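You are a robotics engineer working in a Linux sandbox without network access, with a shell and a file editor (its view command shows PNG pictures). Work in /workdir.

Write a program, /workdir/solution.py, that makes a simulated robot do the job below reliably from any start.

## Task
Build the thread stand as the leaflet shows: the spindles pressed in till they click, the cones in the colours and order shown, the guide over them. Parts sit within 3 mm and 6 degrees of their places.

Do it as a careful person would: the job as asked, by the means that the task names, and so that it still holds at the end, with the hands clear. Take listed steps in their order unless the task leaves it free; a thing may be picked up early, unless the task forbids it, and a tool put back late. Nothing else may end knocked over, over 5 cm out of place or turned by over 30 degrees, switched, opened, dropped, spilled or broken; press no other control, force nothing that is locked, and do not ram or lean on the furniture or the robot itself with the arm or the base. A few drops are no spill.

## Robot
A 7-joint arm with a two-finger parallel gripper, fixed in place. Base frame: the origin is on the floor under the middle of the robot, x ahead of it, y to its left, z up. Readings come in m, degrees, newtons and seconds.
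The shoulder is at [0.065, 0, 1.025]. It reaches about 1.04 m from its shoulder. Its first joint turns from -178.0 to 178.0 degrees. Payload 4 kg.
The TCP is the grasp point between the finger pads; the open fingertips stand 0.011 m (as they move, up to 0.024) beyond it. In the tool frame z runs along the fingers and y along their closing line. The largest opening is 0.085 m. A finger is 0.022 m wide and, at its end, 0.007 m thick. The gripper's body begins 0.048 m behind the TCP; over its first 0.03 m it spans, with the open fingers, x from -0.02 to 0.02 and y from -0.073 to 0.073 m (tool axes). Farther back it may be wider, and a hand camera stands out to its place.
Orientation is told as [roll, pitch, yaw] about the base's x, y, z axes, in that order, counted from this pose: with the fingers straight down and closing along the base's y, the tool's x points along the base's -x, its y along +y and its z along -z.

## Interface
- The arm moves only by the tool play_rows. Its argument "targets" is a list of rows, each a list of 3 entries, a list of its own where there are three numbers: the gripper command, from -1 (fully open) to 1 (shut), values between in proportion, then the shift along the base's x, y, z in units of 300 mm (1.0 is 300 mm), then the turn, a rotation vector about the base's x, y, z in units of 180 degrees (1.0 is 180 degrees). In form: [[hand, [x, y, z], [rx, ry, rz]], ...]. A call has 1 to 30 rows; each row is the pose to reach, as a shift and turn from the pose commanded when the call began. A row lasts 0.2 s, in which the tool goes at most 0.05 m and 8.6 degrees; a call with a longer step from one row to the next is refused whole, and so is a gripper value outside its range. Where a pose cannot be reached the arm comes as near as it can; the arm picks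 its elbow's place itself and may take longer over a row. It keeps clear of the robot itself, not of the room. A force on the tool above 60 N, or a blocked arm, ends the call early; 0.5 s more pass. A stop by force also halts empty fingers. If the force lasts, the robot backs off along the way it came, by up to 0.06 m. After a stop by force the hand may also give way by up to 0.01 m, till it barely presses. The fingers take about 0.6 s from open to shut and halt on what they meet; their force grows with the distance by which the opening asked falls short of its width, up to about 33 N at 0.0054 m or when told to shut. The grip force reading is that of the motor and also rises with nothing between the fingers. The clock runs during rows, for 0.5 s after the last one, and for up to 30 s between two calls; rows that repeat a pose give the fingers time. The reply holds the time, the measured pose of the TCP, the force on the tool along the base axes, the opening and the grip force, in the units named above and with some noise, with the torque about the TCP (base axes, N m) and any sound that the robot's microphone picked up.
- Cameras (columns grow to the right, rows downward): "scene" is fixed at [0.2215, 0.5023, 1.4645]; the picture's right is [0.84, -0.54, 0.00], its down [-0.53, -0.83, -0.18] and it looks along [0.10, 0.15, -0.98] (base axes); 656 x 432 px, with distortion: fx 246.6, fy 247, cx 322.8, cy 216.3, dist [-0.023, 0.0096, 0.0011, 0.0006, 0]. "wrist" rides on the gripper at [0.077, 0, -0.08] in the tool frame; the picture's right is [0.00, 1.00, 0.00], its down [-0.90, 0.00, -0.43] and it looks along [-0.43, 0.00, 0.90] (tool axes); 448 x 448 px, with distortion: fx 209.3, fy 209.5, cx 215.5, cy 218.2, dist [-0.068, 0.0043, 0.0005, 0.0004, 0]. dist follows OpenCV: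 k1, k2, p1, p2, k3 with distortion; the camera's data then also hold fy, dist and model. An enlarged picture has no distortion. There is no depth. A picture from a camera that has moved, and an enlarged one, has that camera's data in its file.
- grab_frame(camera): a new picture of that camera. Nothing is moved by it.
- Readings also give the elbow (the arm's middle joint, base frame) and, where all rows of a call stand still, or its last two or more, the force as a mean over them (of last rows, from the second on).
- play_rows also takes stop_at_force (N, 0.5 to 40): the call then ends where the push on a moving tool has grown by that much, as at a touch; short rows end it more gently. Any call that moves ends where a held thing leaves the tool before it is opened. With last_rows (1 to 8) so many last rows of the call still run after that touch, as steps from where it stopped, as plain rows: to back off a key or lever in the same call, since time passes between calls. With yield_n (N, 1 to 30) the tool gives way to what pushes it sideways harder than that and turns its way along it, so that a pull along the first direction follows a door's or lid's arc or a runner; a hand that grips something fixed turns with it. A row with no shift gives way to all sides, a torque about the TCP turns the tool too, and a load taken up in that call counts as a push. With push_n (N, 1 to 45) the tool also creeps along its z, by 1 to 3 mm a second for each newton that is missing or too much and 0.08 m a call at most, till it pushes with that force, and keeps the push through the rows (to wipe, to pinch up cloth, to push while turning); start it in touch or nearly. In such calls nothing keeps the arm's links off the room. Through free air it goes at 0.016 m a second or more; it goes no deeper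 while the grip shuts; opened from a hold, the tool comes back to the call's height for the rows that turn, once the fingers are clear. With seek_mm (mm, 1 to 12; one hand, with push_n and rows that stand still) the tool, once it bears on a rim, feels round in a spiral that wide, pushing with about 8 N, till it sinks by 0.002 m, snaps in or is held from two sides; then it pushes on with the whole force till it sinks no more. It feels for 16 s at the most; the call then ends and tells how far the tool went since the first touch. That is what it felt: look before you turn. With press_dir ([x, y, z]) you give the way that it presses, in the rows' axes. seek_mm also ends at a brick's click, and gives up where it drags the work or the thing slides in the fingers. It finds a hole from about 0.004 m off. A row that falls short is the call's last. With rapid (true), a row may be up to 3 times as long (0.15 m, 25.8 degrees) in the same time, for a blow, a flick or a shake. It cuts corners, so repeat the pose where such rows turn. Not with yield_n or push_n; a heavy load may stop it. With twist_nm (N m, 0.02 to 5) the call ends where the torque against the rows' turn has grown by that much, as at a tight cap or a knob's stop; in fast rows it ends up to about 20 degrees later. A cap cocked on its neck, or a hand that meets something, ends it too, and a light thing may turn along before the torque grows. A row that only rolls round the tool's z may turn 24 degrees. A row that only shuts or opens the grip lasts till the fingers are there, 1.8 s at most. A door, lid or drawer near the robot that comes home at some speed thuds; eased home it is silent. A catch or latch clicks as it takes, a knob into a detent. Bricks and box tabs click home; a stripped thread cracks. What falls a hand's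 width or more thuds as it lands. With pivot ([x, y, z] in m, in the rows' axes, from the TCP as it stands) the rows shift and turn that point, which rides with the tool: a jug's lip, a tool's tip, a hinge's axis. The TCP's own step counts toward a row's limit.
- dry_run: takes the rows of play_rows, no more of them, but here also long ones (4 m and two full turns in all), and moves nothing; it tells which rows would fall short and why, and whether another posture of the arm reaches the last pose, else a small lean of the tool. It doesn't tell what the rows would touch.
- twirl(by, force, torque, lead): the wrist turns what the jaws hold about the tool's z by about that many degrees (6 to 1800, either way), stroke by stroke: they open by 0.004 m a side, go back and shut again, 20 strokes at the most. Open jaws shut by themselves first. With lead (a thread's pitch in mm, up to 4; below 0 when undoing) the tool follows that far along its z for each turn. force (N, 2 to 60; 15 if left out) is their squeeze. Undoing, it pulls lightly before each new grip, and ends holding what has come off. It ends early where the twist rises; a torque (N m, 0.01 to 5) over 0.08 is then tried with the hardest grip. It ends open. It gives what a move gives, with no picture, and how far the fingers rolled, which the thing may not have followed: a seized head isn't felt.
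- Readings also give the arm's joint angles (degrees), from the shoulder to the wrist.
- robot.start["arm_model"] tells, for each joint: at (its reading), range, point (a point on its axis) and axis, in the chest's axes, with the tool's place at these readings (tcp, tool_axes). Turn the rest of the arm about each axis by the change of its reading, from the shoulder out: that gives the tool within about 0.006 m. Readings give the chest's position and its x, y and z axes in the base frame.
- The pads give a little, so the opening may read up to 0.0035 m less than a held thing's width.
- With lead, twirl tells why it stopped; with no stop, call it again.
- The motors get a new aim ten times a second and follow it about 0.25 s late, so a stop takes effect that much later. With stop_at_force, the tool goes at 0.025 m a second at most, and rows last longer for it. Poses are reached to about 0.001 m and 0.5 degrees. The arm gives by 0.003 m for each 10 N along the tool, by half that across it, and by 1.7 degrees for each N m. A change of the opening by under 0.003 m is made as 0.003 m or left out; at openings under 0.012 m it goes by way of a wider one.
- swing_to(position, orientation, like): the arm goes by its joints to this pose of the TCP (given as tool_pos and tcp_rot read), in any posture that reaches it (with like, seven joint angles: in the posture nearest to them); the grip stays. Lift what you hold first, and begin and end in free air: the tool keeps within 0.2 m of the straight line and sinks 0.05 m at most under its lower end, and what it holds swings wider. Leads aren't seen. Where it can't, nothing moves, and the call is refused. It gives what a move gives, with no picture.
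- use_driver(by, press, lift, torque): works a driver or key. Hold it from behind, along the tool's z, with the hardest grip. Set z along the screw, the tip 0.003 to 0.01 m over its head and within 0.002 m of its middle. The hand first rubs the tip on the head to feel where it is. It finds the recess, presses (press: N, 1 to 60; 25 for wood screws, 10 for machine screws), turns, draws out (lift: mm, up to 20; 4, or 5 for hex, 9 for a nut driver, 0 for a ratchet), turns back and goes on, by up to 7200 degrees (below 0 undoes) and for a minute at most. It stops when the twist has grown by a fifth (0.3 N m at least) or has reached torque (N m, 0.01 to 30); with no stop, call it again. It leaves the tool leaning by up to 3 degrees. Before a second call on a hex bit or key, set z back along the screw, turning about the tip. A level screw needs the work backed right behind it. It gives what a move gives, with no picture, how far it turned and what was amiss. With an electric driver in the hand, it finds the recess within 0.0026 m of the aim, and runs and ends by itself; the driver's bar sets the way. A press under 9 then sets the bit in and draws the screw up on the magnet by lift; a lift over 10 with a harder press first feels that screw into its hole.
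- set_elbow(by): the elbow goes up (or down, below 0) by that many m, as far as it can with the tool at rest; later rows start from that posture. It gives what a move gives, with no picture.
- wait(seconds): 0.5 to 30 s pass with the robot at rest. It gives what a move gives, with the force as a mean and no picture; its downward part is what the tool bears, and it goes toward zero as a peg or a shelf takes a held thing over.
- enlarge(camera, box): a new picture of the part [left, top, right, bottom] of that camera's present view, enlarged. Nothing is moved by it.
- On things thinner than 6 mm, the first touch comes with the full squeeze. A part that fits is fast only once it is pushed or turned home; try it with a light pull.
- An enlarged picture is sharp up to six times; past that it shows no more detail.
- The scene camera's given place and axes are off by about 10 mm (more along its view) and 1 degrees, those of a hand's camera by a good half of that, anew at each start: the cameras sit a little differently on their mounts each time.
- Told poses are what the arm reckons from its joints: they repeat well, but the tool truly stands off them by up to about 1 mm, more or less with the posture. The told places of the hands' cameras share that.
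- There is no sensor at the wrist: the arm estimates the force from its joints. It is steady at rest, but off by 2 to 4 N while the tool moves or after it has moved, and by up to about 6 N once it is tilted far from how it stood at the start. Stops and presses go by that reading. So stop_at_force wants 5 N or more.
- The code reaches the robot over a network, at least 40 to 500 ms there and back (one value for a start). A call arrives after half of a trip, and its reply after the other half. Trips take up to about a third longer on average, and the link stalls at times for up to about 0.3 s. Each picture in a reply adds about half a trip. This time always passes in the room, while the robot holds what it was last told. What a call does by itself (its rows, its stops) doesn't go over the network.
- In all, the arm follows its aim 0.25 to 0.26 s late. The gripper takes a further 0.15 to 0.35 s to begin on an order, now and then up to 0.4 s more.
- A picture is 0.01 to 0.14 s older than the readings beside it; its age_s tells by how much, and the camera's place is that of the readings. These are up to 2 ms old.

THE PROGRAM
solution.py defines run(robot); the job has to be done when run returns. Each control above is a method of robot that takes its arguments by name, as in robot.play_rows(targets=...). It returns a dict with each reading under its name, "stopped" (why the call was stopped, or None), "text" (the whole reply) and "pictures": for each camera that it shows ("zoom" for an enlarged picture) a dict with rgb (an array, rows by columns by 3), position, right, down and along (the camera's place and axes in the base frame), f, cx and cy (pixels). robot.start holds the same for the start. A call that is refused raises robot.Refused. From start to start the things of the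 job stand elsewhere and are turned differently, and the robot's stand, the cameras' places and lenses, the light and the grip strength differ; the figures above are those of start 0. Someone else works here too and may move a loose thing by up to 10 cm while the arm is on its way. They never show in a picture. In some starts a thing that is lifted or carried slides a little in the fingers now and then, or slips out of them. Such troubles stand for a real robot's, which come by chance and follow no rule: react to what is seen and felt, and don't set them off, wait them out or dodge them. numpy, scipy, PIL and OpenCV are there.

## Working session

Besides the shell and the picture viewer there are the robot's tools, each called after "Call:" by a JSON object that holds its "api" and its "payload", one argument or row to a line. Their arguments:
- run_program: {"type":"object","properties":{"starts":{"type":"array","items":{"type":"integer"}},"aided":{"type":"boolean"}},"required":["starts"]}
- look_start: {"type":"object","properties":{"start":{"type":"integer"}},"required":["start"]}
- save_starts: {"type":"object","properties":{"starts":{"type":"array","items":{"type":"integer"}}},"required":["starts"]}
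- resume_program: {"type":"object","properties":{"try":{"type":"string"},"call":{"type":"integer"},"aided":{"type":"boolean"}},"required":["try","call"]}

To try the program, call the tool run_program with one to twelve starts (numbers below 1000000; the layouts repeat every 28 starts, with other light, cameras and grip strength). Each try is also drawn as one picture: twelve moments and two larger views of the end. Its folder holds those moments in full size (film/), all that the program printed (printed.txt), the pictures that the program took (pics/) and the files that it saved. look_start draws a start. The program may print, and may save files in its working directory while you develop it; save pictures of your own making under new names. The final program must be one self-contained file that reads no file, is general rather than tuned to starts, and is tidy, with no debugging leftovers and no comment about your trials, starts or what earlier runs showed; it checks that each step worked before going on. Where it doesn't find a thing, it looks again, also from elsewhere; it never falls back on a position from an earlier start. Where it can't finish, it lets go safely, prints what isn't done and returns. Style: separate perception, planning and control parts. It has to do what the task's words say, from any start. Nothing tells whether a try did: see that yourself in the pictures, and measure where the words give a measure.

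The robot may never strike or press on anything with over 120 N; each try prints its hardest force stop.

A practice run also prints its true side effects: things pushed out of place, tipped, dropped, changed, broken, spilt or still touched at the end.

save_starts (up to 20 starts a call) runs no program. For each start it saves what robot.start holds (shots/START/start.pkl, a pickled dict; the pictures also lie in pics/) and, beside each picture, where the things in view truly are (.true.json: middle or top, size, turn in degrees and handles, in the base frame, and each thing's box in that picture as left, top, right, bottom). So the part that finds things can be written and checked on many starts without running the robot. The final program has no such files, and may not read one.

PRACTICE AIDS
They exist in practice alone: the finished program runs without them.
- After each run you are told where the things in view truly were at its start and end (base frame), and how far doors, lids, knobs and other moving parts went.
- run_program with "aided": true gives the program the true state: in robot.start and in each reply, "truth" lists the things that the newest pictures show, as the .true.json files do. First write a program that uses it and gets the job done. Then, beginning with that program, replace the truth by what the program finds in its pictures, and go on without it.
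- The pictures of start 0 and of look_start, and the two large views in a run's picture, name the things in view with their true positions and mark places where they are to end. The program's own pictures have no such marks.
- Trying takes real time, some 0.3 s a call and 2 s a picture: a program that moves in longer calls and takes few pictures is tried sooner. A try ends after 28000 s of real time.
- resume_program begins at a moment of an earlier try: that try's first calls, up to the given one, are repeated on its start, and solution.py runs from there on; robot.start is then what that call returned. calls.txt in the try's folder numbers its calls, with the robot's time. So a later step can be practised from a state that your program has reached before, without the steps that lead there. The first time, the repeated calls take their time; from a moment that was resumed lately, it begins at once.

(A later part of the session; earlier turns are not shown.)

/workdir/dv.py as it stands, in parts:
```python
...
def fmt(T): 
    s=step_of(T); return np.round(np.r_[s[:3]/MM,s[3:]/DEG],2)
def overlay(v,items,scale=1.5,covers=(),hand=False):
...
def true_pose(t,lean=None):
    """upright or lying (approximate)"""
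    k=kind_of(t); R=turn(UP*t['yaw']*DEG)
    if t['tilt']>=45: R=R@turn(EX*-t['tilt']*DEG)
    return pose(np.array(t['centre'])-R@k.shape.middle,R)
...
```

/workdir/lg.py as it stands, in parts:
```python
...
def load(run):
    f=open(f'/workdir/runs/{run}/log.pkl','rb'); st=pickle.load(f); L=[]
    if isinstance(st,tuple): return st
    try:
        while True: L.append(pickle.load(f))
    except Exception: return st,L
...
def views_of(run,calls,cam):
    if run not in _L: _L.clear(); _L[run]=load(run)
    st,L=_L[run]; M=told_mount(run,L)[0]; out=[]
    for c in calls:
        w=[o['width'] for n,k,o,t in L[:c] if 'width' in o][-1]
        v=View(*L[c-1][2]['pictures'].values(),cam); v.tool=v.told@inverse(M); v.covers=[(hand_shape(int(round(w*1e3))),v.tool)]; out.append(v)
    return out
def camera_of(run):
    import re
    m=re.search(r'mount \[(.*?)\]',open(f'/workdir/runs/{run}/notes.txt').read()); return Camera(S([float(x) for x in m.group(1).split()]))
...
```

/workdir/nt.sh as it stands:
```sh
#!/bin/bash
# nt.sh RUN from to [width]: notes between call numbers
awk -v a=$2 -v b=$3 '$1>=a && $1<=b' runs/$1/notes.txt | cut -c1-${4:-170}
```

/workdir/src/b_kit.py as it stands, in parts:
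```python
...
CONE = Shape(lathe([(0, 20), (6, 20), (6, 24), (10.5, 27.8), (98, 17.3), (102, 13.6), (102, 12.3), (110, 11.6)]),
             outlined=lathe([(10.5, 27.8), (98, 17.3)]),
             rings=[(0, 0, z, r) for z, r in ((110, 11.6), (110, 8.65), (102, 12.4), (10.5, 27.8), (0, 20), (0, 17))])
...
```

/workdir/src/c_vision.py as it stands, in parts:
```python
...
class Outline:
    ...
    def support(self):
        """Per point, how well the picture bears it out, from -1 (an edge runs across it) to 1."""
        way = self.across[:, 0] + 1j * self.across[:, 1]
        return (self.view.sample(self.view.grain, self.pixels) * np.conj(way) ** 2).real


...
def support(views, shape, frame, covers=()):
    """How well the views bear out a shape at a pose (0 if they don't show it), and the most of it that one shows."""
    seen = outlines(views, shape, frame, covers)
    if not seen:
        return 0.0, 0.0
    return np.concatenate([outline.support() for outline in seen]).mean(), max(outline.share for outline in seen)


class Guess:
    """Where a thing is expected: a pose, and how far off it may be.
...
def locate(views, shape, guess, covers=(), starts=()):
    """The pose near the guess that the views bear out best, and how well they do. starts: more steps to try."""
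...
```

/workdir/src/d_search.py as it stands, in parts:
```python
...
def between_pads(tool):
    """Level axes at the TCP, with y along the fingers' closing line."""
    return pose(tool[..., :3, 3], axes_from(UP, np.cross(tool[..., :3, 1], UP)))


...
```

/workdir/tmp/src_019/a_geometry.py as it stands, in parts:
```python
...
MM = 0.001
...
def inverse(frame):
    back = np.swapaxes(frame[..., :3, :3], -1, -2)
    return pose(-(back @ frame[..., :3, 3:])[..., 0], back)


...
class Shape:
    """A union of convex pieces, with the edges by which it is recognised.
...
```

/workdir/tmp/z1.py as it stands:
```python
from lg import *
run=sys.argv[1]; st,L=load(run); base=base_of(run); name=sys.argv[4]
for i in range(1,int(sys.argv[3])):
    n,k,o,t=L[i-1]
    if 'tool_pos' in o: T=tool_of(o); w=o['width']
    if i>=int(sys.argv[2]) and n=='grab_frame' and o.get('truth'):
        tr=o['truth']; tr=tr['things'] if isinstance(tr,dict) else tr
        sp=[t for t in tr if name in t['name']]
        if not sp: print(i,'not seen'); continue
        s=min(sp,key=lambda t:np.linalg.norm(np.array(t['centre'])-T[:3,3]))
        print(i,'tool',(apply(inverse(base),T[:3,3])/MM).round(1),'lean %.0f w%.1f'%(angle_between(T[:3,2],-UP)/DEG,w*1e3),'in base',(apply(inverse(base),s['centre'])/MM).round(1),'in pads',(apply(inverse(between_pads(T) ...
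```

```bash
cd /workdir; grep -E "SETBACK|search|PARK|heard thud|^ *[0-9]+   stopped|repose" runs/021_start134/notes.txt | cut -c1-250; ./nt.sh 021_start134 370 461 200
```

```text
   4 repose [-38.  29. -42.  64.  18.  94. -13.]
  87   stopped stopped in row 4: the held thing left the tool; the commanded pose is now the measured one
  87 take SETBACK the part slipped out of the fingers
  98 search whim[-118.9 -91.5 17.5 69.9 69.5 68.8] teag[-0.1 -141.3 5.8 0.0 -0.0 0.0] blac[353.6 -159.9 -4.5 10.3 10.3 89.2] blac[185.7 -157.3 -0.6 0.0 0.0 -91.8] blac[248.7 -42.4 -0.3 0.0 0.0 -86.4] blac[358.7 -45.8 -5.3 9.3 9.2 89.3] redc[-289.2 90
 192   stopped stopped in row 1: the held thing left the tool; the commanded pose is now the measured one
 192 deliver SETBACK the part slipped out of the fingers
 197 search whim[-119.3 -91.4 17.7 69.9 69.5 68.8] teag[-0.5 -141.1 5.9 0.0 0.0 0.0] redc[-289.6 90.4 -9.4 -0.0 0.0 -97.6] yelc[-230.2 -193.5 0.9 -0.0 0.0 -92.8] grec[-296.1 -17.0 -0.9 -0.0 0.0 -97.8] bluc[-210.4 -25.4 -0.5 -0.0 0.0 -98.8] whic[-312.
 289   stopped stopped in row 4: the held thing left the tool; the commanded pose is now the measured one
 289 take SETBACK the part slipped out of the fingers
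 294 search whim[-117.9 -91.5 17.9 70.0 69.5 68.7] teag[0.8 -141.4 6.0 -0.0 0.1 -0.1] grec[-294.6 -16.9 -0.6 -0.1 0.0 -97.9] missing []
 298 inspect SETBACK the white cone isn't in its seat
 312 search whim[-118.9 -92.4 17.7 69.9 69.6 68.8] teag[-0.1 -142.1 5.8 0.0 0.0 0.0] grec[-295.7 -18.1 -0.9 -0.0 0.0 -97.8] whic[-312.6 -192.3 2.2 -0.0 0.0 -92.1] missing []
 385 inspect SETBACK the white mast isn't in its seat
 389 search grec[-296.0 -18.1 -1.0 0.0 0.0 -97.7] missing []
 393 inspect SETBACK the white mast isn't in its seat
 415 search grec[-295.8 -18.5 -1.1 0.1 0.0 -97.7] missing []
 419 inspect SETBACK the white mast isn't in its seat
 423 search grec[-295.8 -18.5 -1.1 0.1 0.1 -97.7] missing []
 427 inspect SETBACK the white mast isn't in its seat
 449 search grec[-295.6 -18.4 -0.9 0.1 0.1 -97.8] missing []
 453 inspect SETBACK the white mast isn't in its seat
 457 search grec[-295.8 -18.5 -1.4 0.1 0.1 -97.7] whim[-310.2 13.7 1.8 88.7 -24.6 -24.2] missing []
 371   locate_in_hand guide 0.82 d[-0.5 -0.2 -0.8 -0.1 -1.3 0.0]
 371 measure_load 2.6 w20.3
 371   track_base base 0.68 d[1.7 0.2 -0.8 -0.0 -0.0 -0.2]
 376   locate_in_hand guide 0.86 d[-0.6 -0.1 -0.3 -0.1 -2.0 -0.0]
 376 measure_load 0.6 w20.3
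 376   locate_mouth mast 0.80 d[0.8 0.5 -2.3 0.2 -1.7 -0.1]
 378 lower off [1.2 -0.2 -2.1 0.1 -0.2 -0.0] F [-1.3  1.   1.4]  stopped in row 8: th
 378 insert off [1.2 -0.2 -2.1 0.1 -0.2 -0.0] F [-1.3  1.   1.4] 
 381   locate_seated guide 0.86 d[0.2 -4.9 -2.5 1.6 -0.2 -0.1]
 381   sits teal guide [0.2 -4.9 -2.5 1.6 -0.2 -0.1] True
 381 deliver done
 385   track_base base 0.82 d[0.1 0.6 -0.2 -0.0 0.0 0.1]
 385   locate_seated cone 0.84 d[0.1 -0.9 0.3 -0.5 0.1 0.0]
 385   locate_seated cone 0.84 d[-0.0 -0.5 0.1 -0.3 0.0 0.0]
 385   sits white cone [-0.1 -0.5 0.1 -0.3 0.1 0.0] True
 385   locate_seated cone 0.91 d[-0.5 -0.9 -0.6 -0.2 0.0 -0.0]
 385   locate_seated cone 0.91 d[-0.6 -0.8 -0.1 -0.1 0.0 0.0]
 385   sits red cone [-0.6 -0.9 -0.1 -0.1 0.1 0.0] True
 385   locate_seated cone 0.88 d[-0.6 -0.5 1.3 -0.3 0.0 0.0]
 385   locate_seated cone 0.88 d[-0.5 -0.2 0.4 -0.1 0.0 0.0]
 385   sits yellow cone [-0.6 -0.2 0.4 -0.2 0.1 0.0] True
 385   locate_seated cone 0.93 d[0.2 0.1 0.3 -0.2 -0.0 0.0]
 385   locate_seated cone 0.93 d[0.2 0.3 0.1 -0.1 -0.0 0.0]
 385   sits blue cone [0.1 0.2 0.1 -0.1 0.0 0.0] True
 385   locate_seated mast 0.31 d[0.9 -1.5 -0.0 0.5 -0.0 -0.3]
 385 inspect SETBACK the white mast isn't in its seat
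 389   locate_seated mast 0.75 d[0.0 -0.2 0.2 1.5 0.1 -2.1]
 389 search grec[-296.0 -18.1 -1.0 0.0 0.0 -97.7] missing []
 393   track_base base 0.83 d[-0.2 0.2 0.0 -0.0 0.0 -0.0]
 393   locate_seated cone 0.84 d[-0.0 -1.0 0.1 -0.6 0.1 0.0]
 393   locate_seated cone 0.84 d[-0.1 -0.6 0.0 -0.3 0.0 0.0]
 393   sits white cone [-0.2 -0.6 0.0 -0.3 0.1 0.0] True
 393   locate_seated cone 0.91 d[-0.2 -1.0 -0.9 -0.2 -0.1 -0.0]
 393   locate_seated cone 0.91 d[-0.4 -0.9 -0.1 -0.1 0.0 0.0]
 393   sits red cone [-0.5 -1.0 -0.1 -0.1 0.1 0.0] True
 393   locate_seated cone 0.89 d[-0.4 -0.4 1.2 -0.2 0.1 0.0]
 393   locate_seated cone 0.89 d[-0.4 -0.1 0.4 -0.2 0.0 -0.0]
 393   sits yellow cone [-0.5 -0.2 0.4 -0.2 0.1 0.0] True
 393   locate_seated cone 0.93 d[0.1 0.2 0.1 -0.1 0.1 0.0]
 393   locate_seated cone 0.93 d[0.2 0.2 0.0 -0.1 0.0 0.0]
 393   sits blue cone [0.1 0.1 0.0 -0.1 0.1 0.0] True
 393   locate_seated mast 0.29 d[0.0 -0.4 -0.2 1.6 0.1 -0.0]
 393 inspect SETBACK the white mast isn't in its seat
 397   locate_seated mast 0.65 d[-0.4 -0.4 0.1 1.5 0.0 -2.5]
 407   locate_seated mast 0.68 d[-0.5 -0.6 -0.1 1.5 0.2 -1.7]
 415   locate_seated mast 0.72 d[-0.7 0.1 -1.5 1.7 0.4 -2.5]
 415 search grec[-295.8 -18.5 -1.1 0.1 0.0 -97.7] missing []
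 419   track_base base 0.81 d[0.1 0.1 -0.1 -0.0 0.0 0.0]
 419   locate_seated cone 0.83 d[0.2 -0.9 0.4 -0.4 -0.0 0.0]
 419   locate_seated cone 0.83 d[0.0 -0.5 0.1 -0.2 -0.0 0.0]
 419   sits white cone [-0.1 -0.7 0.1 -0.3 0.0 0.0] True
 419   locate_seated cone 0.92 d[-0.3 -1.0 -0.3 -0.1 -0.0 -0.0]
 419   locate_seated cone 0.91 d[-0.4 -0.9 -0.1 -0.0 0.0 -0.0]
 419   sits red cone [-0.5 -1.1 -0.1 -0.1 0.1 0.0] True
 419   locate_seated cone 0.90 d[-0.5 -0.5 1.6 -0.1 -0.0 0.0]
 419   locate_seated cone 0.90 d[-0.6 -0.2 0.5 -0.1 -0.0 0.0]
 419   sits yellow cone [-0.7 -0.4 0.5 -0.2 0.1 0.0] True
 419   locate_seated cone 0.93 d[0.2 0.0 0.4 -0.1 -0.0 0.0]
 419   locate_seated cone 0.93 d[0.1 0.2 0.2 -0.1 -0.0 -0.0]
 419   sits blue cone [0.0 0.0 0.2 -0.1 0.1 0.0] True
 419   locate_seated mast 0.34 d[0.5 -0.9 0.0 1.3 -0.4 -0.1]
 419 inspect SETBACK the white mast isn't in its seat
 423   locate_seated mast 0.71 d[-0.5 -0.4 0.4 1.4 -0.3 -2.3]
 423 search grec[-295.8 -18.5 -1.1 0.1 0.1 -97.7] missing []
 427   track_base base 0.81 d[-0.2 0.1 -0.2 -0.0 0.0 0.0]
 427   locate_seated cone 0.84 d[0.2 -0.8 1.2 -0.3 0.0 0.0]
 427   locate_seated cone 0.84 d[-0.1 -0.5 0.1 -0.2 0.0 -0.0]
 427   sits white cone [-0.2 -0.6 0.1 -0.3 0.1 0.0] True
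 427   locate_seated cone 0.90 d[-0.5 -0.8 -0.6 -0.0 0.1 -0.0]
 427   locate_seated cone 0.90 d[-0.4 -0.9 -0.1 -0.0 0.0 -0.0]
 427   sits red cone [-0.6 -1.1 -0.1 -0.1 0.1 0.0] True
 427   locate_seated cone 0.89 d[-0.4 -0.4 1.3 -0.1 -0.0 0.0]
 427   locate_seated cone 0.89 d[-0.4 -0.2 0.3 -0.1 0.0 0.0]
 427   sits yellow cone [-0.6 -0.3 0.3 -0.2 0.1 0.0] True
 427   locate_seated cone 0.93 d[0.3 -0.0 0.4 -0.1 -0.0 0.0]
 427   locate_seated cone 0.93 d[0.2 0.1 0.1 -0.0 0.0 0.0]
 427   sits blue cone [0.1 -0.0 0.1 -0.1 0.1 0.0] True
 427   locate_seated mast 0.25 d[0.2 -0.4 -0.0 1.5 0.0 -0.6]
 427 inspect SETBACK the white mast isn't in its seat
 431   locate_seated mast 0.69 d[-0.1 -0.3 0.2 1.6 0.2 -2.7]
 441   locate_seated mast 0.68 d[-0.2 -1.0 -0.0 1.4 -0.0 -1.7]
 449   locate_seated mast 0.71 d[-1.0 0.2 -1.3 1.8 0.4 -3.1]
 449 search grec[-295.6 -18.4 -0.9 0.1 0.1 -97.8] missing []
 453   track_base base 0.82 d[0.2 -0.1 0.5 -0.0 0.0 -0.0]
 453   locate_seated cone 0.82 d[0.3 -1.1 0.9 -0.3 -0.1 0.0]
 453   locate_seated cone 0.83 d[0.1 -0.7 0.1 -0.2 -0.0 -0.0]
 453   sits white cone [-0.1 -0.8 0.1 -0.3 0.0 0.0] True
 453   locate_seated cone 0.91 d[-0.3 -1.1 -0.7 -0.1 -0.1 -0.0]
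 453   locate_seated cone 0.91 d[-0.4 -1.0 -0.1 0.0 -0.0 -0.0]
 453   sits red cone [-0.6 -1.2 -0.1 -0.1 0.1 0.0] True
 453   locate_seated cone 0.90 d[-0.6 -0.7 1.3 -0.2 0.1 -0.0]
 453   locate_seated cone 0.89 d[-0.6 -0.3 0.3 -0.1 0.0 0.0]
 453   sits yellow cone [-0.7 -0.5 0.3 -0.2 0.1 0.0] True
 453   locate_seated cone 0.93 d[0.1 -0.1 0.4 -0.0 0.0 0.0]
 453   locate_seated cone 0.93 d[0.1 0.0 0.1 -0.1 0.0 0.0]
 453   sits blue cone [-0.0 -0.2 0.1 -0.2 0.1 0.0] True
 453   locate_seated mast 0.27 d[0.1 -0.7 -0.0 1.6 0.0 -0.1]
 453 inspect SETBACK the white mast isn't in its seat
 457   locate_seated mast 0.65 d[-0.1 -0.2 -0.3 1.6 0.1 -2.3]
 457 search grec[-295.8 -18.5 -1.4 0.1 0.1 -97.7] whim[-310.2 13.7 1.8 88.7 -24.6 -24.2] missing []
 461   track_base base 0.70 d[0.0 0.0 -0.2 -0.0 0.0 0.0]
 461   locate_seated cone 0.83 d[0.1 -0.9 0.6 -0.4 0.0 0.0]
 461   locate_seated cone 0.84 d[-0.1 -0.5 0.1 -0.2 0.0 0.0]
 461   sits white cone [-0.2 -0.7 0.1 -0.3 0.1 0.0] True
 461   locate_seated cone 0.91 d[-0.2 -1.0 -0.4 0.0 -0.2 -0.0]
 461   locate_seated cone 0.91 d[-0.3 -1.0 -0.1 0.0 -0.0 -0.0]
 461   sits red cone [-0.5 -1.2 -0.1 -0.1 0.1 0.0] True
 461   locate_seated cone 0.90 d[-0.7 -0.6 1.5 -0.1 0.1 0.0]
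 461   locate_seated cone 0.90 d[-0.6 -0.5 0.4 -0.1 0.0 -0.0]
 461   sits yellow cone [-0.8 -0.7 0.4 -0.2 0.1 -0.0] True
 461   locate_seated cone 0.93 d[0.1 -0.0 0.5 0.0 -0.0 0.0]
 461   locate_seated cone 0.93 d[0.1 0.0 0.2 -0.0 -0.0 0.0]
 461   sits blue cone [-0.1 -0.2 0.2 -0.1 0.1 0.0] True
 461   locate_seated guide 0.80 d[0.0 -5.8 -0.2 2.8 -0.6 -0.3]
```

View /workdir/runs/021_start134/film.png

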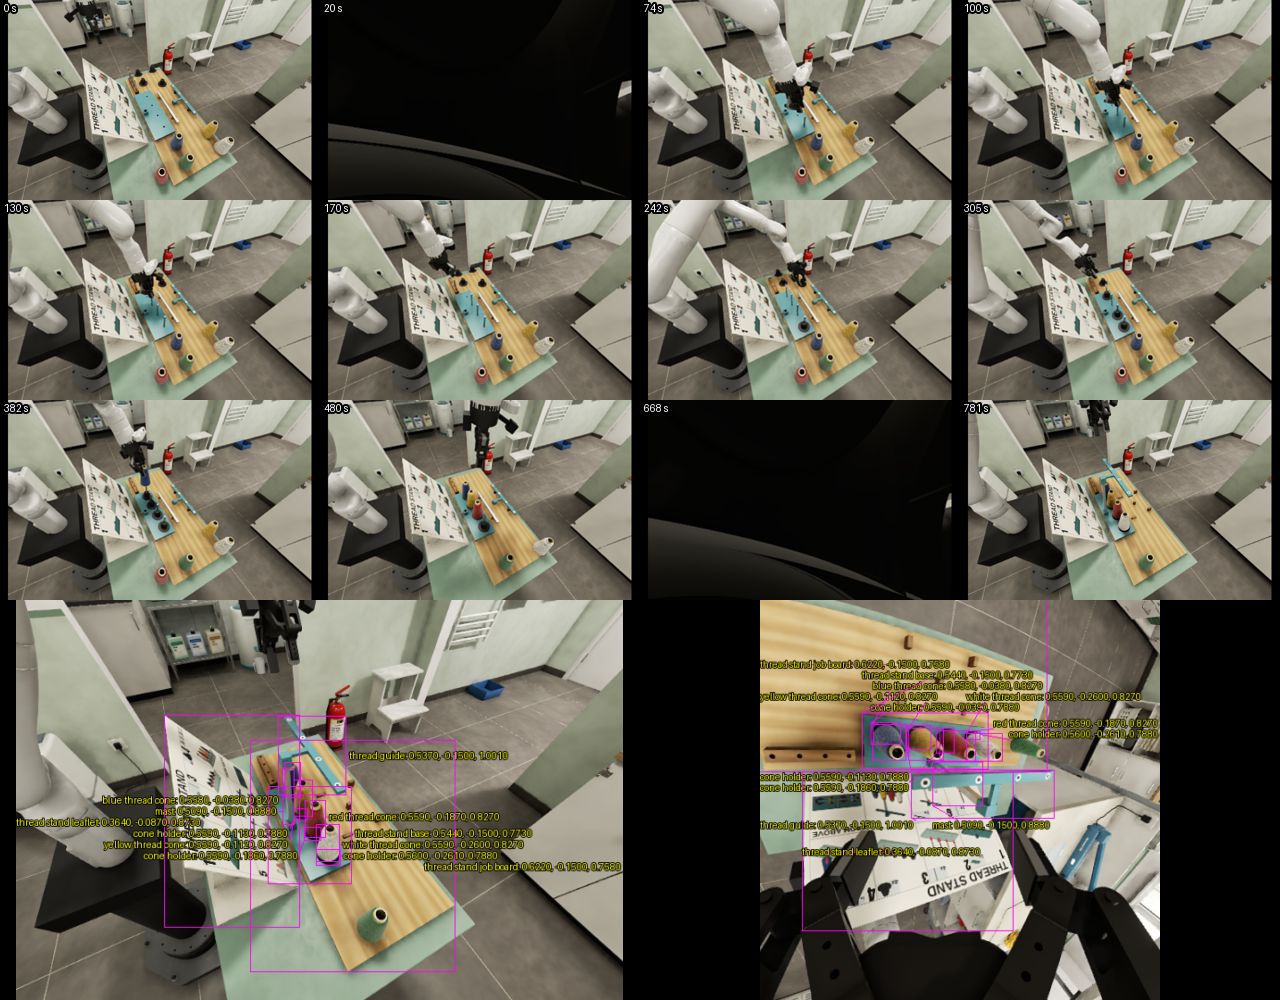

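```bash
cd /workdir && ./nt.sh 021_start134 288 312 150; grep -h -E "lower.*None" runs/02[01]_*/notes.txt | cut -c1-100 | head -20; for r in 116 127; do echo == $r; grep -n -B14 -A22 -m1 -E "SETBACK the yellow" runs/021_start$r/notes.txt | cut -c1-150; done; grep -B6 -A12 "no free way" runs/021_start127/notes.txt | cut -c1-170
```

```text
 288   locate_gripped cone 0.91 d[-0.5 -0.4 -0.1 0.0 0.4 -3.1]
 289   stopped stopped in row 4: the held thing left the tool; the commanded pose is now the measured one
 289 take SETBACK the part slipped out of the fingers
 294   locate_seated cone 0.70 d[-3.7 -4.5 -2.6 1.5 -1.0 0.0]
 294   locate_seated cone 0.71 d[-4.9 -7.6 -0.1 0.0 -0.0 -0.0]
 294 search whim[-117.9 -91.5 17.9 70.0 69.5 68.7] teag[0.8 -141.4 6.0 -0.0 0.1 -0.1] grec[-294.6 -16.9 -0.6 -0.1 0.0 -97.9] missing []
 298   track_base base 0.91 d[1.1 0.7 0.1 -0.0 0.0 -0.1]
 298   locate_seated cone 0.15 d[1.6 -2.0 -2.0 6.8 1.4 0.0]
 298   locate_seated cone 0.08 d[2.1 -3.8 -0.0 0.0 0.0 0.0]
 298 inspect SETBACK the white cone isn't in its seat
 302   locate_seated cone 0.21 d[0.1 -1.1 -0.8 6.5 -2.3 -0.0]
 302   locate_seated cone 0.21 d[-2.0 1.1 0.0 -0.1 0.0 -0.0]
 312   locate_seated cone 0.11 d[-0.2 -0.0 0.2 -0.3 -0.1 -0.0]
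 312   locate_seated cone 0.12 d[2.5 -0.3 0.0 -0.0 -0.0 -0.0]
 312 search whim[-118.9 -92.4 17.7 69.9 69.6 68.8] teag[-0.1 -142.1 5.8 0.0 0.0 0.0] grec[-295.7 -18.1 -0.9 -0.0 0.0 -97.8] whic[-312.6 -192.3 2.2 -0.
 312 plan white cone c1.3 o20 take[-312.3 -185.8 90.5 103.2 -107.0 35.5] leave[-112.4 -8.9 110.5 120.3 -92.3 41.4] 
== 116
145- 214   relocate cone 0.89 d[0.1 -0.9 0.8 -1.8 1.4 -0.4]
146- 218   locate_gripped cone 0.64 d[0.7 1.7 0.0 -2.1 -0.8 -8.7]
147- 219 take width 39.6
148- 222   locate_in_hand cone 0.68 d[-0.2 -0.0 -3.7 -0.3 4.2 0.1]
149- 222 measure_load 8.4 w39.2
150- 222   track_base base 0.86 d[0.3 0.0 -0.5 -0.0 0.0 -0.0]
151- 227   locate_in_hand cone 0.66 d[-0.0 0.2 -4.3 0.2 0.3 -0.0]
152- 227 measure_load 4.5 w39.2
153- 227   locate_mouth spindle 0.79 d[-0.0 -0.3 0.3 0.1 0.1 -0.0]
154- 229 lower off [-0.7 0.2 -9.0 -0.2 -0.3 0.0] F [ 1.6 -2.4  0.8]  stopped in row 12: t
155- 229 insert off [-0.7 0.2 -9.0 -0.2 -0.3 0.0] F [ 1.6 -2.4  0.8] 
156- 232   locate_seated cone 0.96 d[-2.4 -0.9 0.1 0.0 0.1 0.0]
157- 232   locate_seated cone 0.96 d[-2.4 -1.0 -0.0 -0.0 0.0 0.0]
158- 232   sits yellow cone [-2.4 -1.0 -0.0 -0.0 0.0 0.0] False
159: 232 deliver SETBACK the yellow cone doesn't sit right
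160- 232 plan white cone c0.1 o20 take[-331.4 -117.8 90.4 -45.9 -154.0 -8.1] leave[-108.6 -16.7 112.7 -41.6 -155.1 -7.4] 
161- 235   relocate cone 0.92 d[0.3 0.2 -0.4 0.3 0.0 -0.0]
162- 239   locate_gripped cone 0.88 d[0.5 -0.3 -0.1 0.2 0.2 1.0]
163- 240 take width 40.7
164- 243   locate_in_hand cone 0.83 d[-0.0 0.0 0.1 -0.0 0.0 -0.0]
165- 243 measure_load 0.1 w40.7
166- 243   track_base base 0.93 d[-0.3 0.3 -0.5 0.0 0.0 -0.0]
167- 248   locate_in_hand cone 0.88 d[0.0 0.0 -0.1 0.1 0.1 -0.0]
168- 248 measure_load 0.3 w40.7
169- 248   locate_mouth spindle 0.82 d[1.0 -0.3 -0.4 0.0 0.0 0.0]
170- 250 lower off [-0.3 -0.1 0.5 0.3 -0.1 0.2] F [ 0.7 -3.   0.7]  stopped in row 12: t
171- 250 insert off [-0.3 -0.1 0.5 0.3 -0.1 0.2] F [ 0.7 -3.   0.7] 
172- 253   locate_seated cone 0.92 d[-0.7 0.1 0.5 0.2 0.3 -0.0]
173- 253   locate_seated cone 0.92 d[-0.5 -0.3 0.0 -0.0 0.2 0.0]
174- 253   sits white cone [-0.5 -0.3 0.0 -0.0 0.2 0.0] True
175- 253 deliver done
176- 253 plan yellow cone c0.1 o20 take[37.2 -19.1 113.1 -61.7 -149.0 -10.9] leave[39.2 -17.8 112.6 -61.7 -149.0 -10.9] 
177- 256   relocate cone 0.96 d[0.0 -0.0 0.1 0.1 0.1 -0.0]
178- 260   locate_gripped cone 0.90 d[0.5 -0.1 0.1 0.6 0.1 0.0]
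179- 261 take width 39.2
180- 264   locate_in_hand cone 0.87 d[-0.0 -0.0 -0.1 -0.2 0.1 0.0]
181- 264 measure_load 0.4 w39.2
== 127
156- 235   locate_seated cone 0.92 d[-0.3 -0.5 0.1 0.1 0.1 0.0]
157- 235   sits blue cone [-0.3 -0.5 0.1 0.1 0.1 0.0] True
158- 235 deliver done
159- 235 plan yellow cone c0.1 o20 take[-205.2 -170.0 90.4 -56.5 -155.5 -13.2] leave[40.2 -17.0 112.0 -41.5 -155.0 -7.3] 
160- 238   relocate cone 0.79 d[-0.4 -0.5 -0.9 -0.7 0.2 -0.1]
161- 242   locate_gripped cone 0.73 d[0.7 1.8 0.1 -1.9 1.0 -8.5]
162- 243 take width 39.6
163- 246   locate_in_hand cone 0.73 d[-0.1 0.2 0.8 -0.1 -0.8 0.0]
164- 246 measure_load 1.5 w39.6
165- 246   track_base base 0.84 d[-0.7 0.1 -0.9 -0.0 -0.0 0.1]
166- 251   locate_in_hand cone 0.74 d[-0.2 0.2 0.9 0.1 -0.9 0.0]
167- 251 measure_load 0.4 w39.6
168- 251   locate_mouth spindle 0.71 d[0.7 -0.0 1.0 0.0 0.1 0.0]
169- 253 lower off [-1.5 0.6 36.3 -0.1 -0.4 -0.2] F [ 2.2 -0.2  2.4]  stopped in row 10: t
170: 255 insert SETBACK the yellow cone didn't go home
171- 255 deliver SETBACK the yellow cone didn't go home
172- 259   locate_in_hand cone 0.64 d[-0.0 -0.2 -7.7 -0.6 1.1 0.0]
173- 259 measure_load 9.9 w39.6
174- 259   track_base base 0.76 d[1.1 0.3 1.1 -0.0 0.0 0.1]
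175- 264   locate_in_hand cone 0.63 d[0.0 0.1 3.4 -1.3 1.3 0.0]
176- 264 measure_load 5.1 w39.6
177- 264   locate_mouth spindle 0.75 d[-0.4 0.0 -0.3 -0.0 -0.1 0.0]
178- 266 lower off [-0.3 -0.3 -5.9 0.0 -0.1 0.0] F [2.7 1.  1.7]  stopped in row 12: t
179- 266 insert off [-0.3 -0.3 -5.9 0.0 -0.1 0.0] F [2.7 1.  1.7] 
180- 269   locate_seated cone 0.97 d[-0.1 -1.8 0.2 0.1 0.2 -0.0]
181- 269   locate_seated cone 0.97 d[0.2 -2.0 0.0 0.0 0.0 -0.0]
182- 269   sits yellow cone [0.2 -2.0 0.0 0.0 0.0 -0.0] False
183- 269 deliver SETBACK the yellow cone doesn't sit right
184- 269 plan yellow cone c0.2 o20 take[35.7 -20.4 112.8 -145.5 -84.0 -25.5] leave[35.5 -18.4 112.8 -145.6 -84.0 -25.6] 
185- 273   relocate cone 0.95 d[-0.4 1.1 -1.5 0.3 -0.2 0.0]
186- 277   locate_gripped cone 0.89 d[1.0 -0.2 0.2 0.2 0.2 0.2]
187- 278 take width 40.4
188- 281   locate_in_hand cone 0.86 d[-0.0 -0.0 0.2 -0.0 -0.0 -0.0]
189- 281 measure_load 0.2 w40.4
190- 281   track_base base 0.87 d[-1.1 0.2 -0.6 -0.0 -0.0 -0.2]
191- 286   locate_in_hand cone 0.87 d[0.0 0.0 0.2 -0.1 0.0 0.0]
192- 286 measure_load 0.1 w40.4
 169   relocate cone holder 0.88 d[-0.6 -1.0 -0.1 0.1 -0.2 -0.0]
 173   locate_gripped cone holder 0.91 d[-0.4 -0.3 0.1 -0.1 0.2 0.1]
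 174 take width 32.4
 177   locate_in_hand cone holder 0.84 d[-0.0 -0.1 0.4 -0.0 -0.0 0.0]
 177 measure_load 0.4 w32.4
 177   track_base base 0.91 d[-0.2 -0.9 -0.4 -0.0 -0.0 -0.1]
 179 deliver SETBACK there is no free way for the arm
 183   locate_in_hand cone holder 0.85 d[-0.0 -0.1 0.3 -0.0 -0.0 0.0]
 183 measure_load 0.1 w32.4
 183   track_base base 0.88 d[0.3 0.2 0.3 0.0 0.0 -0.0]
 188   locate_in_hand cone holder 0.88 d[-0.0 -0.1 0.3 0.0 0.0 0.0]
 188 measure_load 0.1 w32.4
 188   locate_mouth spindle 0.78 d[-0.1 -0.2 0.1 0.0 0.1 -0.0]
 190 lower off [0.0 0.8 0.2 -0.1 -0.1 0.0] F [ 2.4 -0.6  2.3]  stopped in row 12: t
 190 insert off [0.0 0.8 0.2 -0.1 -0.1 0.0] F [ 2.4 -0.6  2.3] 
 193   locate_seated cone holder 0.83 d[-0.4 0.5 -0.2 0.3 -0.0 0.0]
 193   sits black cone holder [-0.4 0.5 -0.2 0.3 -0.0 0.0] True
 193 deliver done
 193 plan white cone c0.0 o20 take[-301.1 -101.5 90.6 -65.5 -147.4 -11.5] leave[-109.2 -18.8 111.9 -81.0 -140.3 -14.2] 
```

```bash
cd /workdir && ./py tmp/z1.py 021_start116 212 232 yellow;  ./py tmp/z1.py 021_start127 236 268 yellow; grep -h "locate_gripped cone 0" runs/019_*/notes.txt runs/020_*/notes.txt | awk '{print $4}' | sort | tr '\n' ' '; echo; grep -h "locate_gripped cone 0" runs/021_*/notes.txt | awk '{print $4}' | sort | tr '\n' ' '; cat > tmp/z6.py <<'EOF'
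from lg import *
OLD=Shape(CONE.pieces,outlined=CONE.outlined,rings=[r for r in CONE.rings[:,0]/MM if abs(r[2]-102)>.1])
rows=[]
for run,c in (('021_start116',218),('021_start127',242)):
    cam=camera_of(run); vs=views_of(run,[c-1,c],cam); st,L=load(run); tool=vs[-1].tool
    t=[t for t in L[c-2][2]['truth'] if 'yellow' in t['name']][0]; f0=true_pose(t); ims=[]
    fr0,b=locate(views_of(run,[c-5,c-4],cam),CONE,Guess(f0,(2,2,1,.1,.1,.1),f0)); print('before',b,fmt(inverse(f0)@fr0))
    for sh in (CONE,OLD):
        pads=between_pads(tool)
        fr,b=locate(vs,sh,Guess(fr0,(1.5,.7,.3,1,2,5),pads)); print(run,b,fmt(inverse(pads)@fr@inverse(fr0)@pads),support(vs,sh,fr0))
        ims.append(overlay(vs[1],[(sh,fr)],1.3))
    ims.append(overlay(vs[1],[(CONE,fr0)],1.3)); rows.append(np.hstack(ims))
cv2.imwrite('tmp/z2.png',np.vstack(rows))
EOF
./py tmp/z6.py
```

```text
213 tool [-299.4 -220.4  152.5] lean 21 w60.8 in base [-312.2 -192.5   54.2] in pads [-30.2   5.5 -98.3] tilt 0 yaw -23.0
217 tool [-308.1 -196.    88.5] lean 19 w39.6 in base [-310.  -190.4   55.2] in pads [ -5.8   1.7 -33.3] tilt 1 yaw -23.0
221 tool [ 37.  -18.9 251.8] lean 21 w39.2 in base [ 33.2 -12.1 217.2] in pads [ -7.7   1.2 -34.6] tilt 2 yaw -21.0
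227 tool [ 54.5 -55.8 223.3] lean 17 w39.2 in base [ 52.2 -51.  188.2] in pads [ -5.2   1.2 -35.1] tilt 2 yaw -21.0
231 tool [ 46.2 -36.6 178.7] lean 17 w53.6 in base [ 35.3 -15.6  76.2] in pads [ -23.1    4.6 -102.5] tilt 0 yaw -21.0
237 tool [-193.9 -187.8  156.9] lean 17 w60.7 in base [-210.  -168.6   54.4] in pads [ -24.7    4.1 -102.5] tilt 0 yaw -45.0
241 tool [-206.3 -172.    89.6] lean 16 w39.6 in base [-208.6 -167.2   54.4] in pads [ -4.8   2.1 -35.2] tilt 1 yaw -45.0
245 tool [ 37.4 -20.7 249.8] lean 19 w39.6 in base [ 32.6 -15.7 216.4] in pads [ -6.8   1.1 -33.4] tilt 4 yaw -41.0
251 tool [ 63.  -52.2 217.4] lean 20 w39.6 in base [ 57.9 -47.  183.4] in pads [ -7.2   1.1 -34. ] tilt 5 yaw -41.0
258 tool [ 39.3 -18.8 249.9] lean 20 w39.6 in base [ 33.3 -19.3 215.4] in pads [ -6.    0.4 -34.5] tilt 3 yaw 4.0
264 tool [ 75.8 -37.7 228.2] lean 18 w39.6 in base [ 69.9 -37.8 193.4] in pads [ -5.8   0.7 -34.8] tilt 3 yaw 4.0
0.62 0.65 0.73 0.77 0.78 0.78 0.78 0.79 0.79 0.80 0.80 0.80 0.82 0.82 0.82 0.84 0.85 0.85 0.86 0.86 0.87 0.87 0.87 0.88 0.88 0.88 0.88 0.88 0.88 0.88 0.89 0.89 0.89 0.90 0.90 0.90 0.90 0.90 0.91 0.91 0.91 0.92 0.93 0.95 
0.64 0.73 0.81 0.83 0.83 0.84 0.84 0.86 0.86 0.86 0.86 0.88 0.88 0.88 0.88 0.88 0.89 0.89 0.89 0.89 0.89 0.89 0.89 0.89 0.90 0.90 0.90 0.91 0.91 0.91 0.91 0.92 0.92 0.92 0.92 0.94 before 0.9341546750151443 [-2.9  -1.97  0.11  0.03  0.01 -0.  ]
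021_start116 0.8367588531638199 [ 0.09  2.33  0.25 -1.1  -0.39 -7.45] (np.float64(0.38816757335202534), np.float64(0.8076923076923077))
021_start116 0.8344338209449654 [ 0.11  2.29  0.24 -1.11 -0.34 -8.  ] (np.float64(0.3806942718794291), np.float64(0.7839506172839507))
before 0.8529845841646365 [-2.08 -1.23  0.6   0.04  0.01 -0.  ]
021_start127 0.8381295014931972 [  0.41   1.45   0.24  -1.18  -0.01 -10.02] (np.float64(0.5284148465163121), np.float64(0.8406593406593407))
021_start127 0.8310496863729337 [ 0.45  1.47  0.23 -1.16  0.02 -9.94] (np.float64(0.5431561727351832), np.float64(0.8209876543209876))
```

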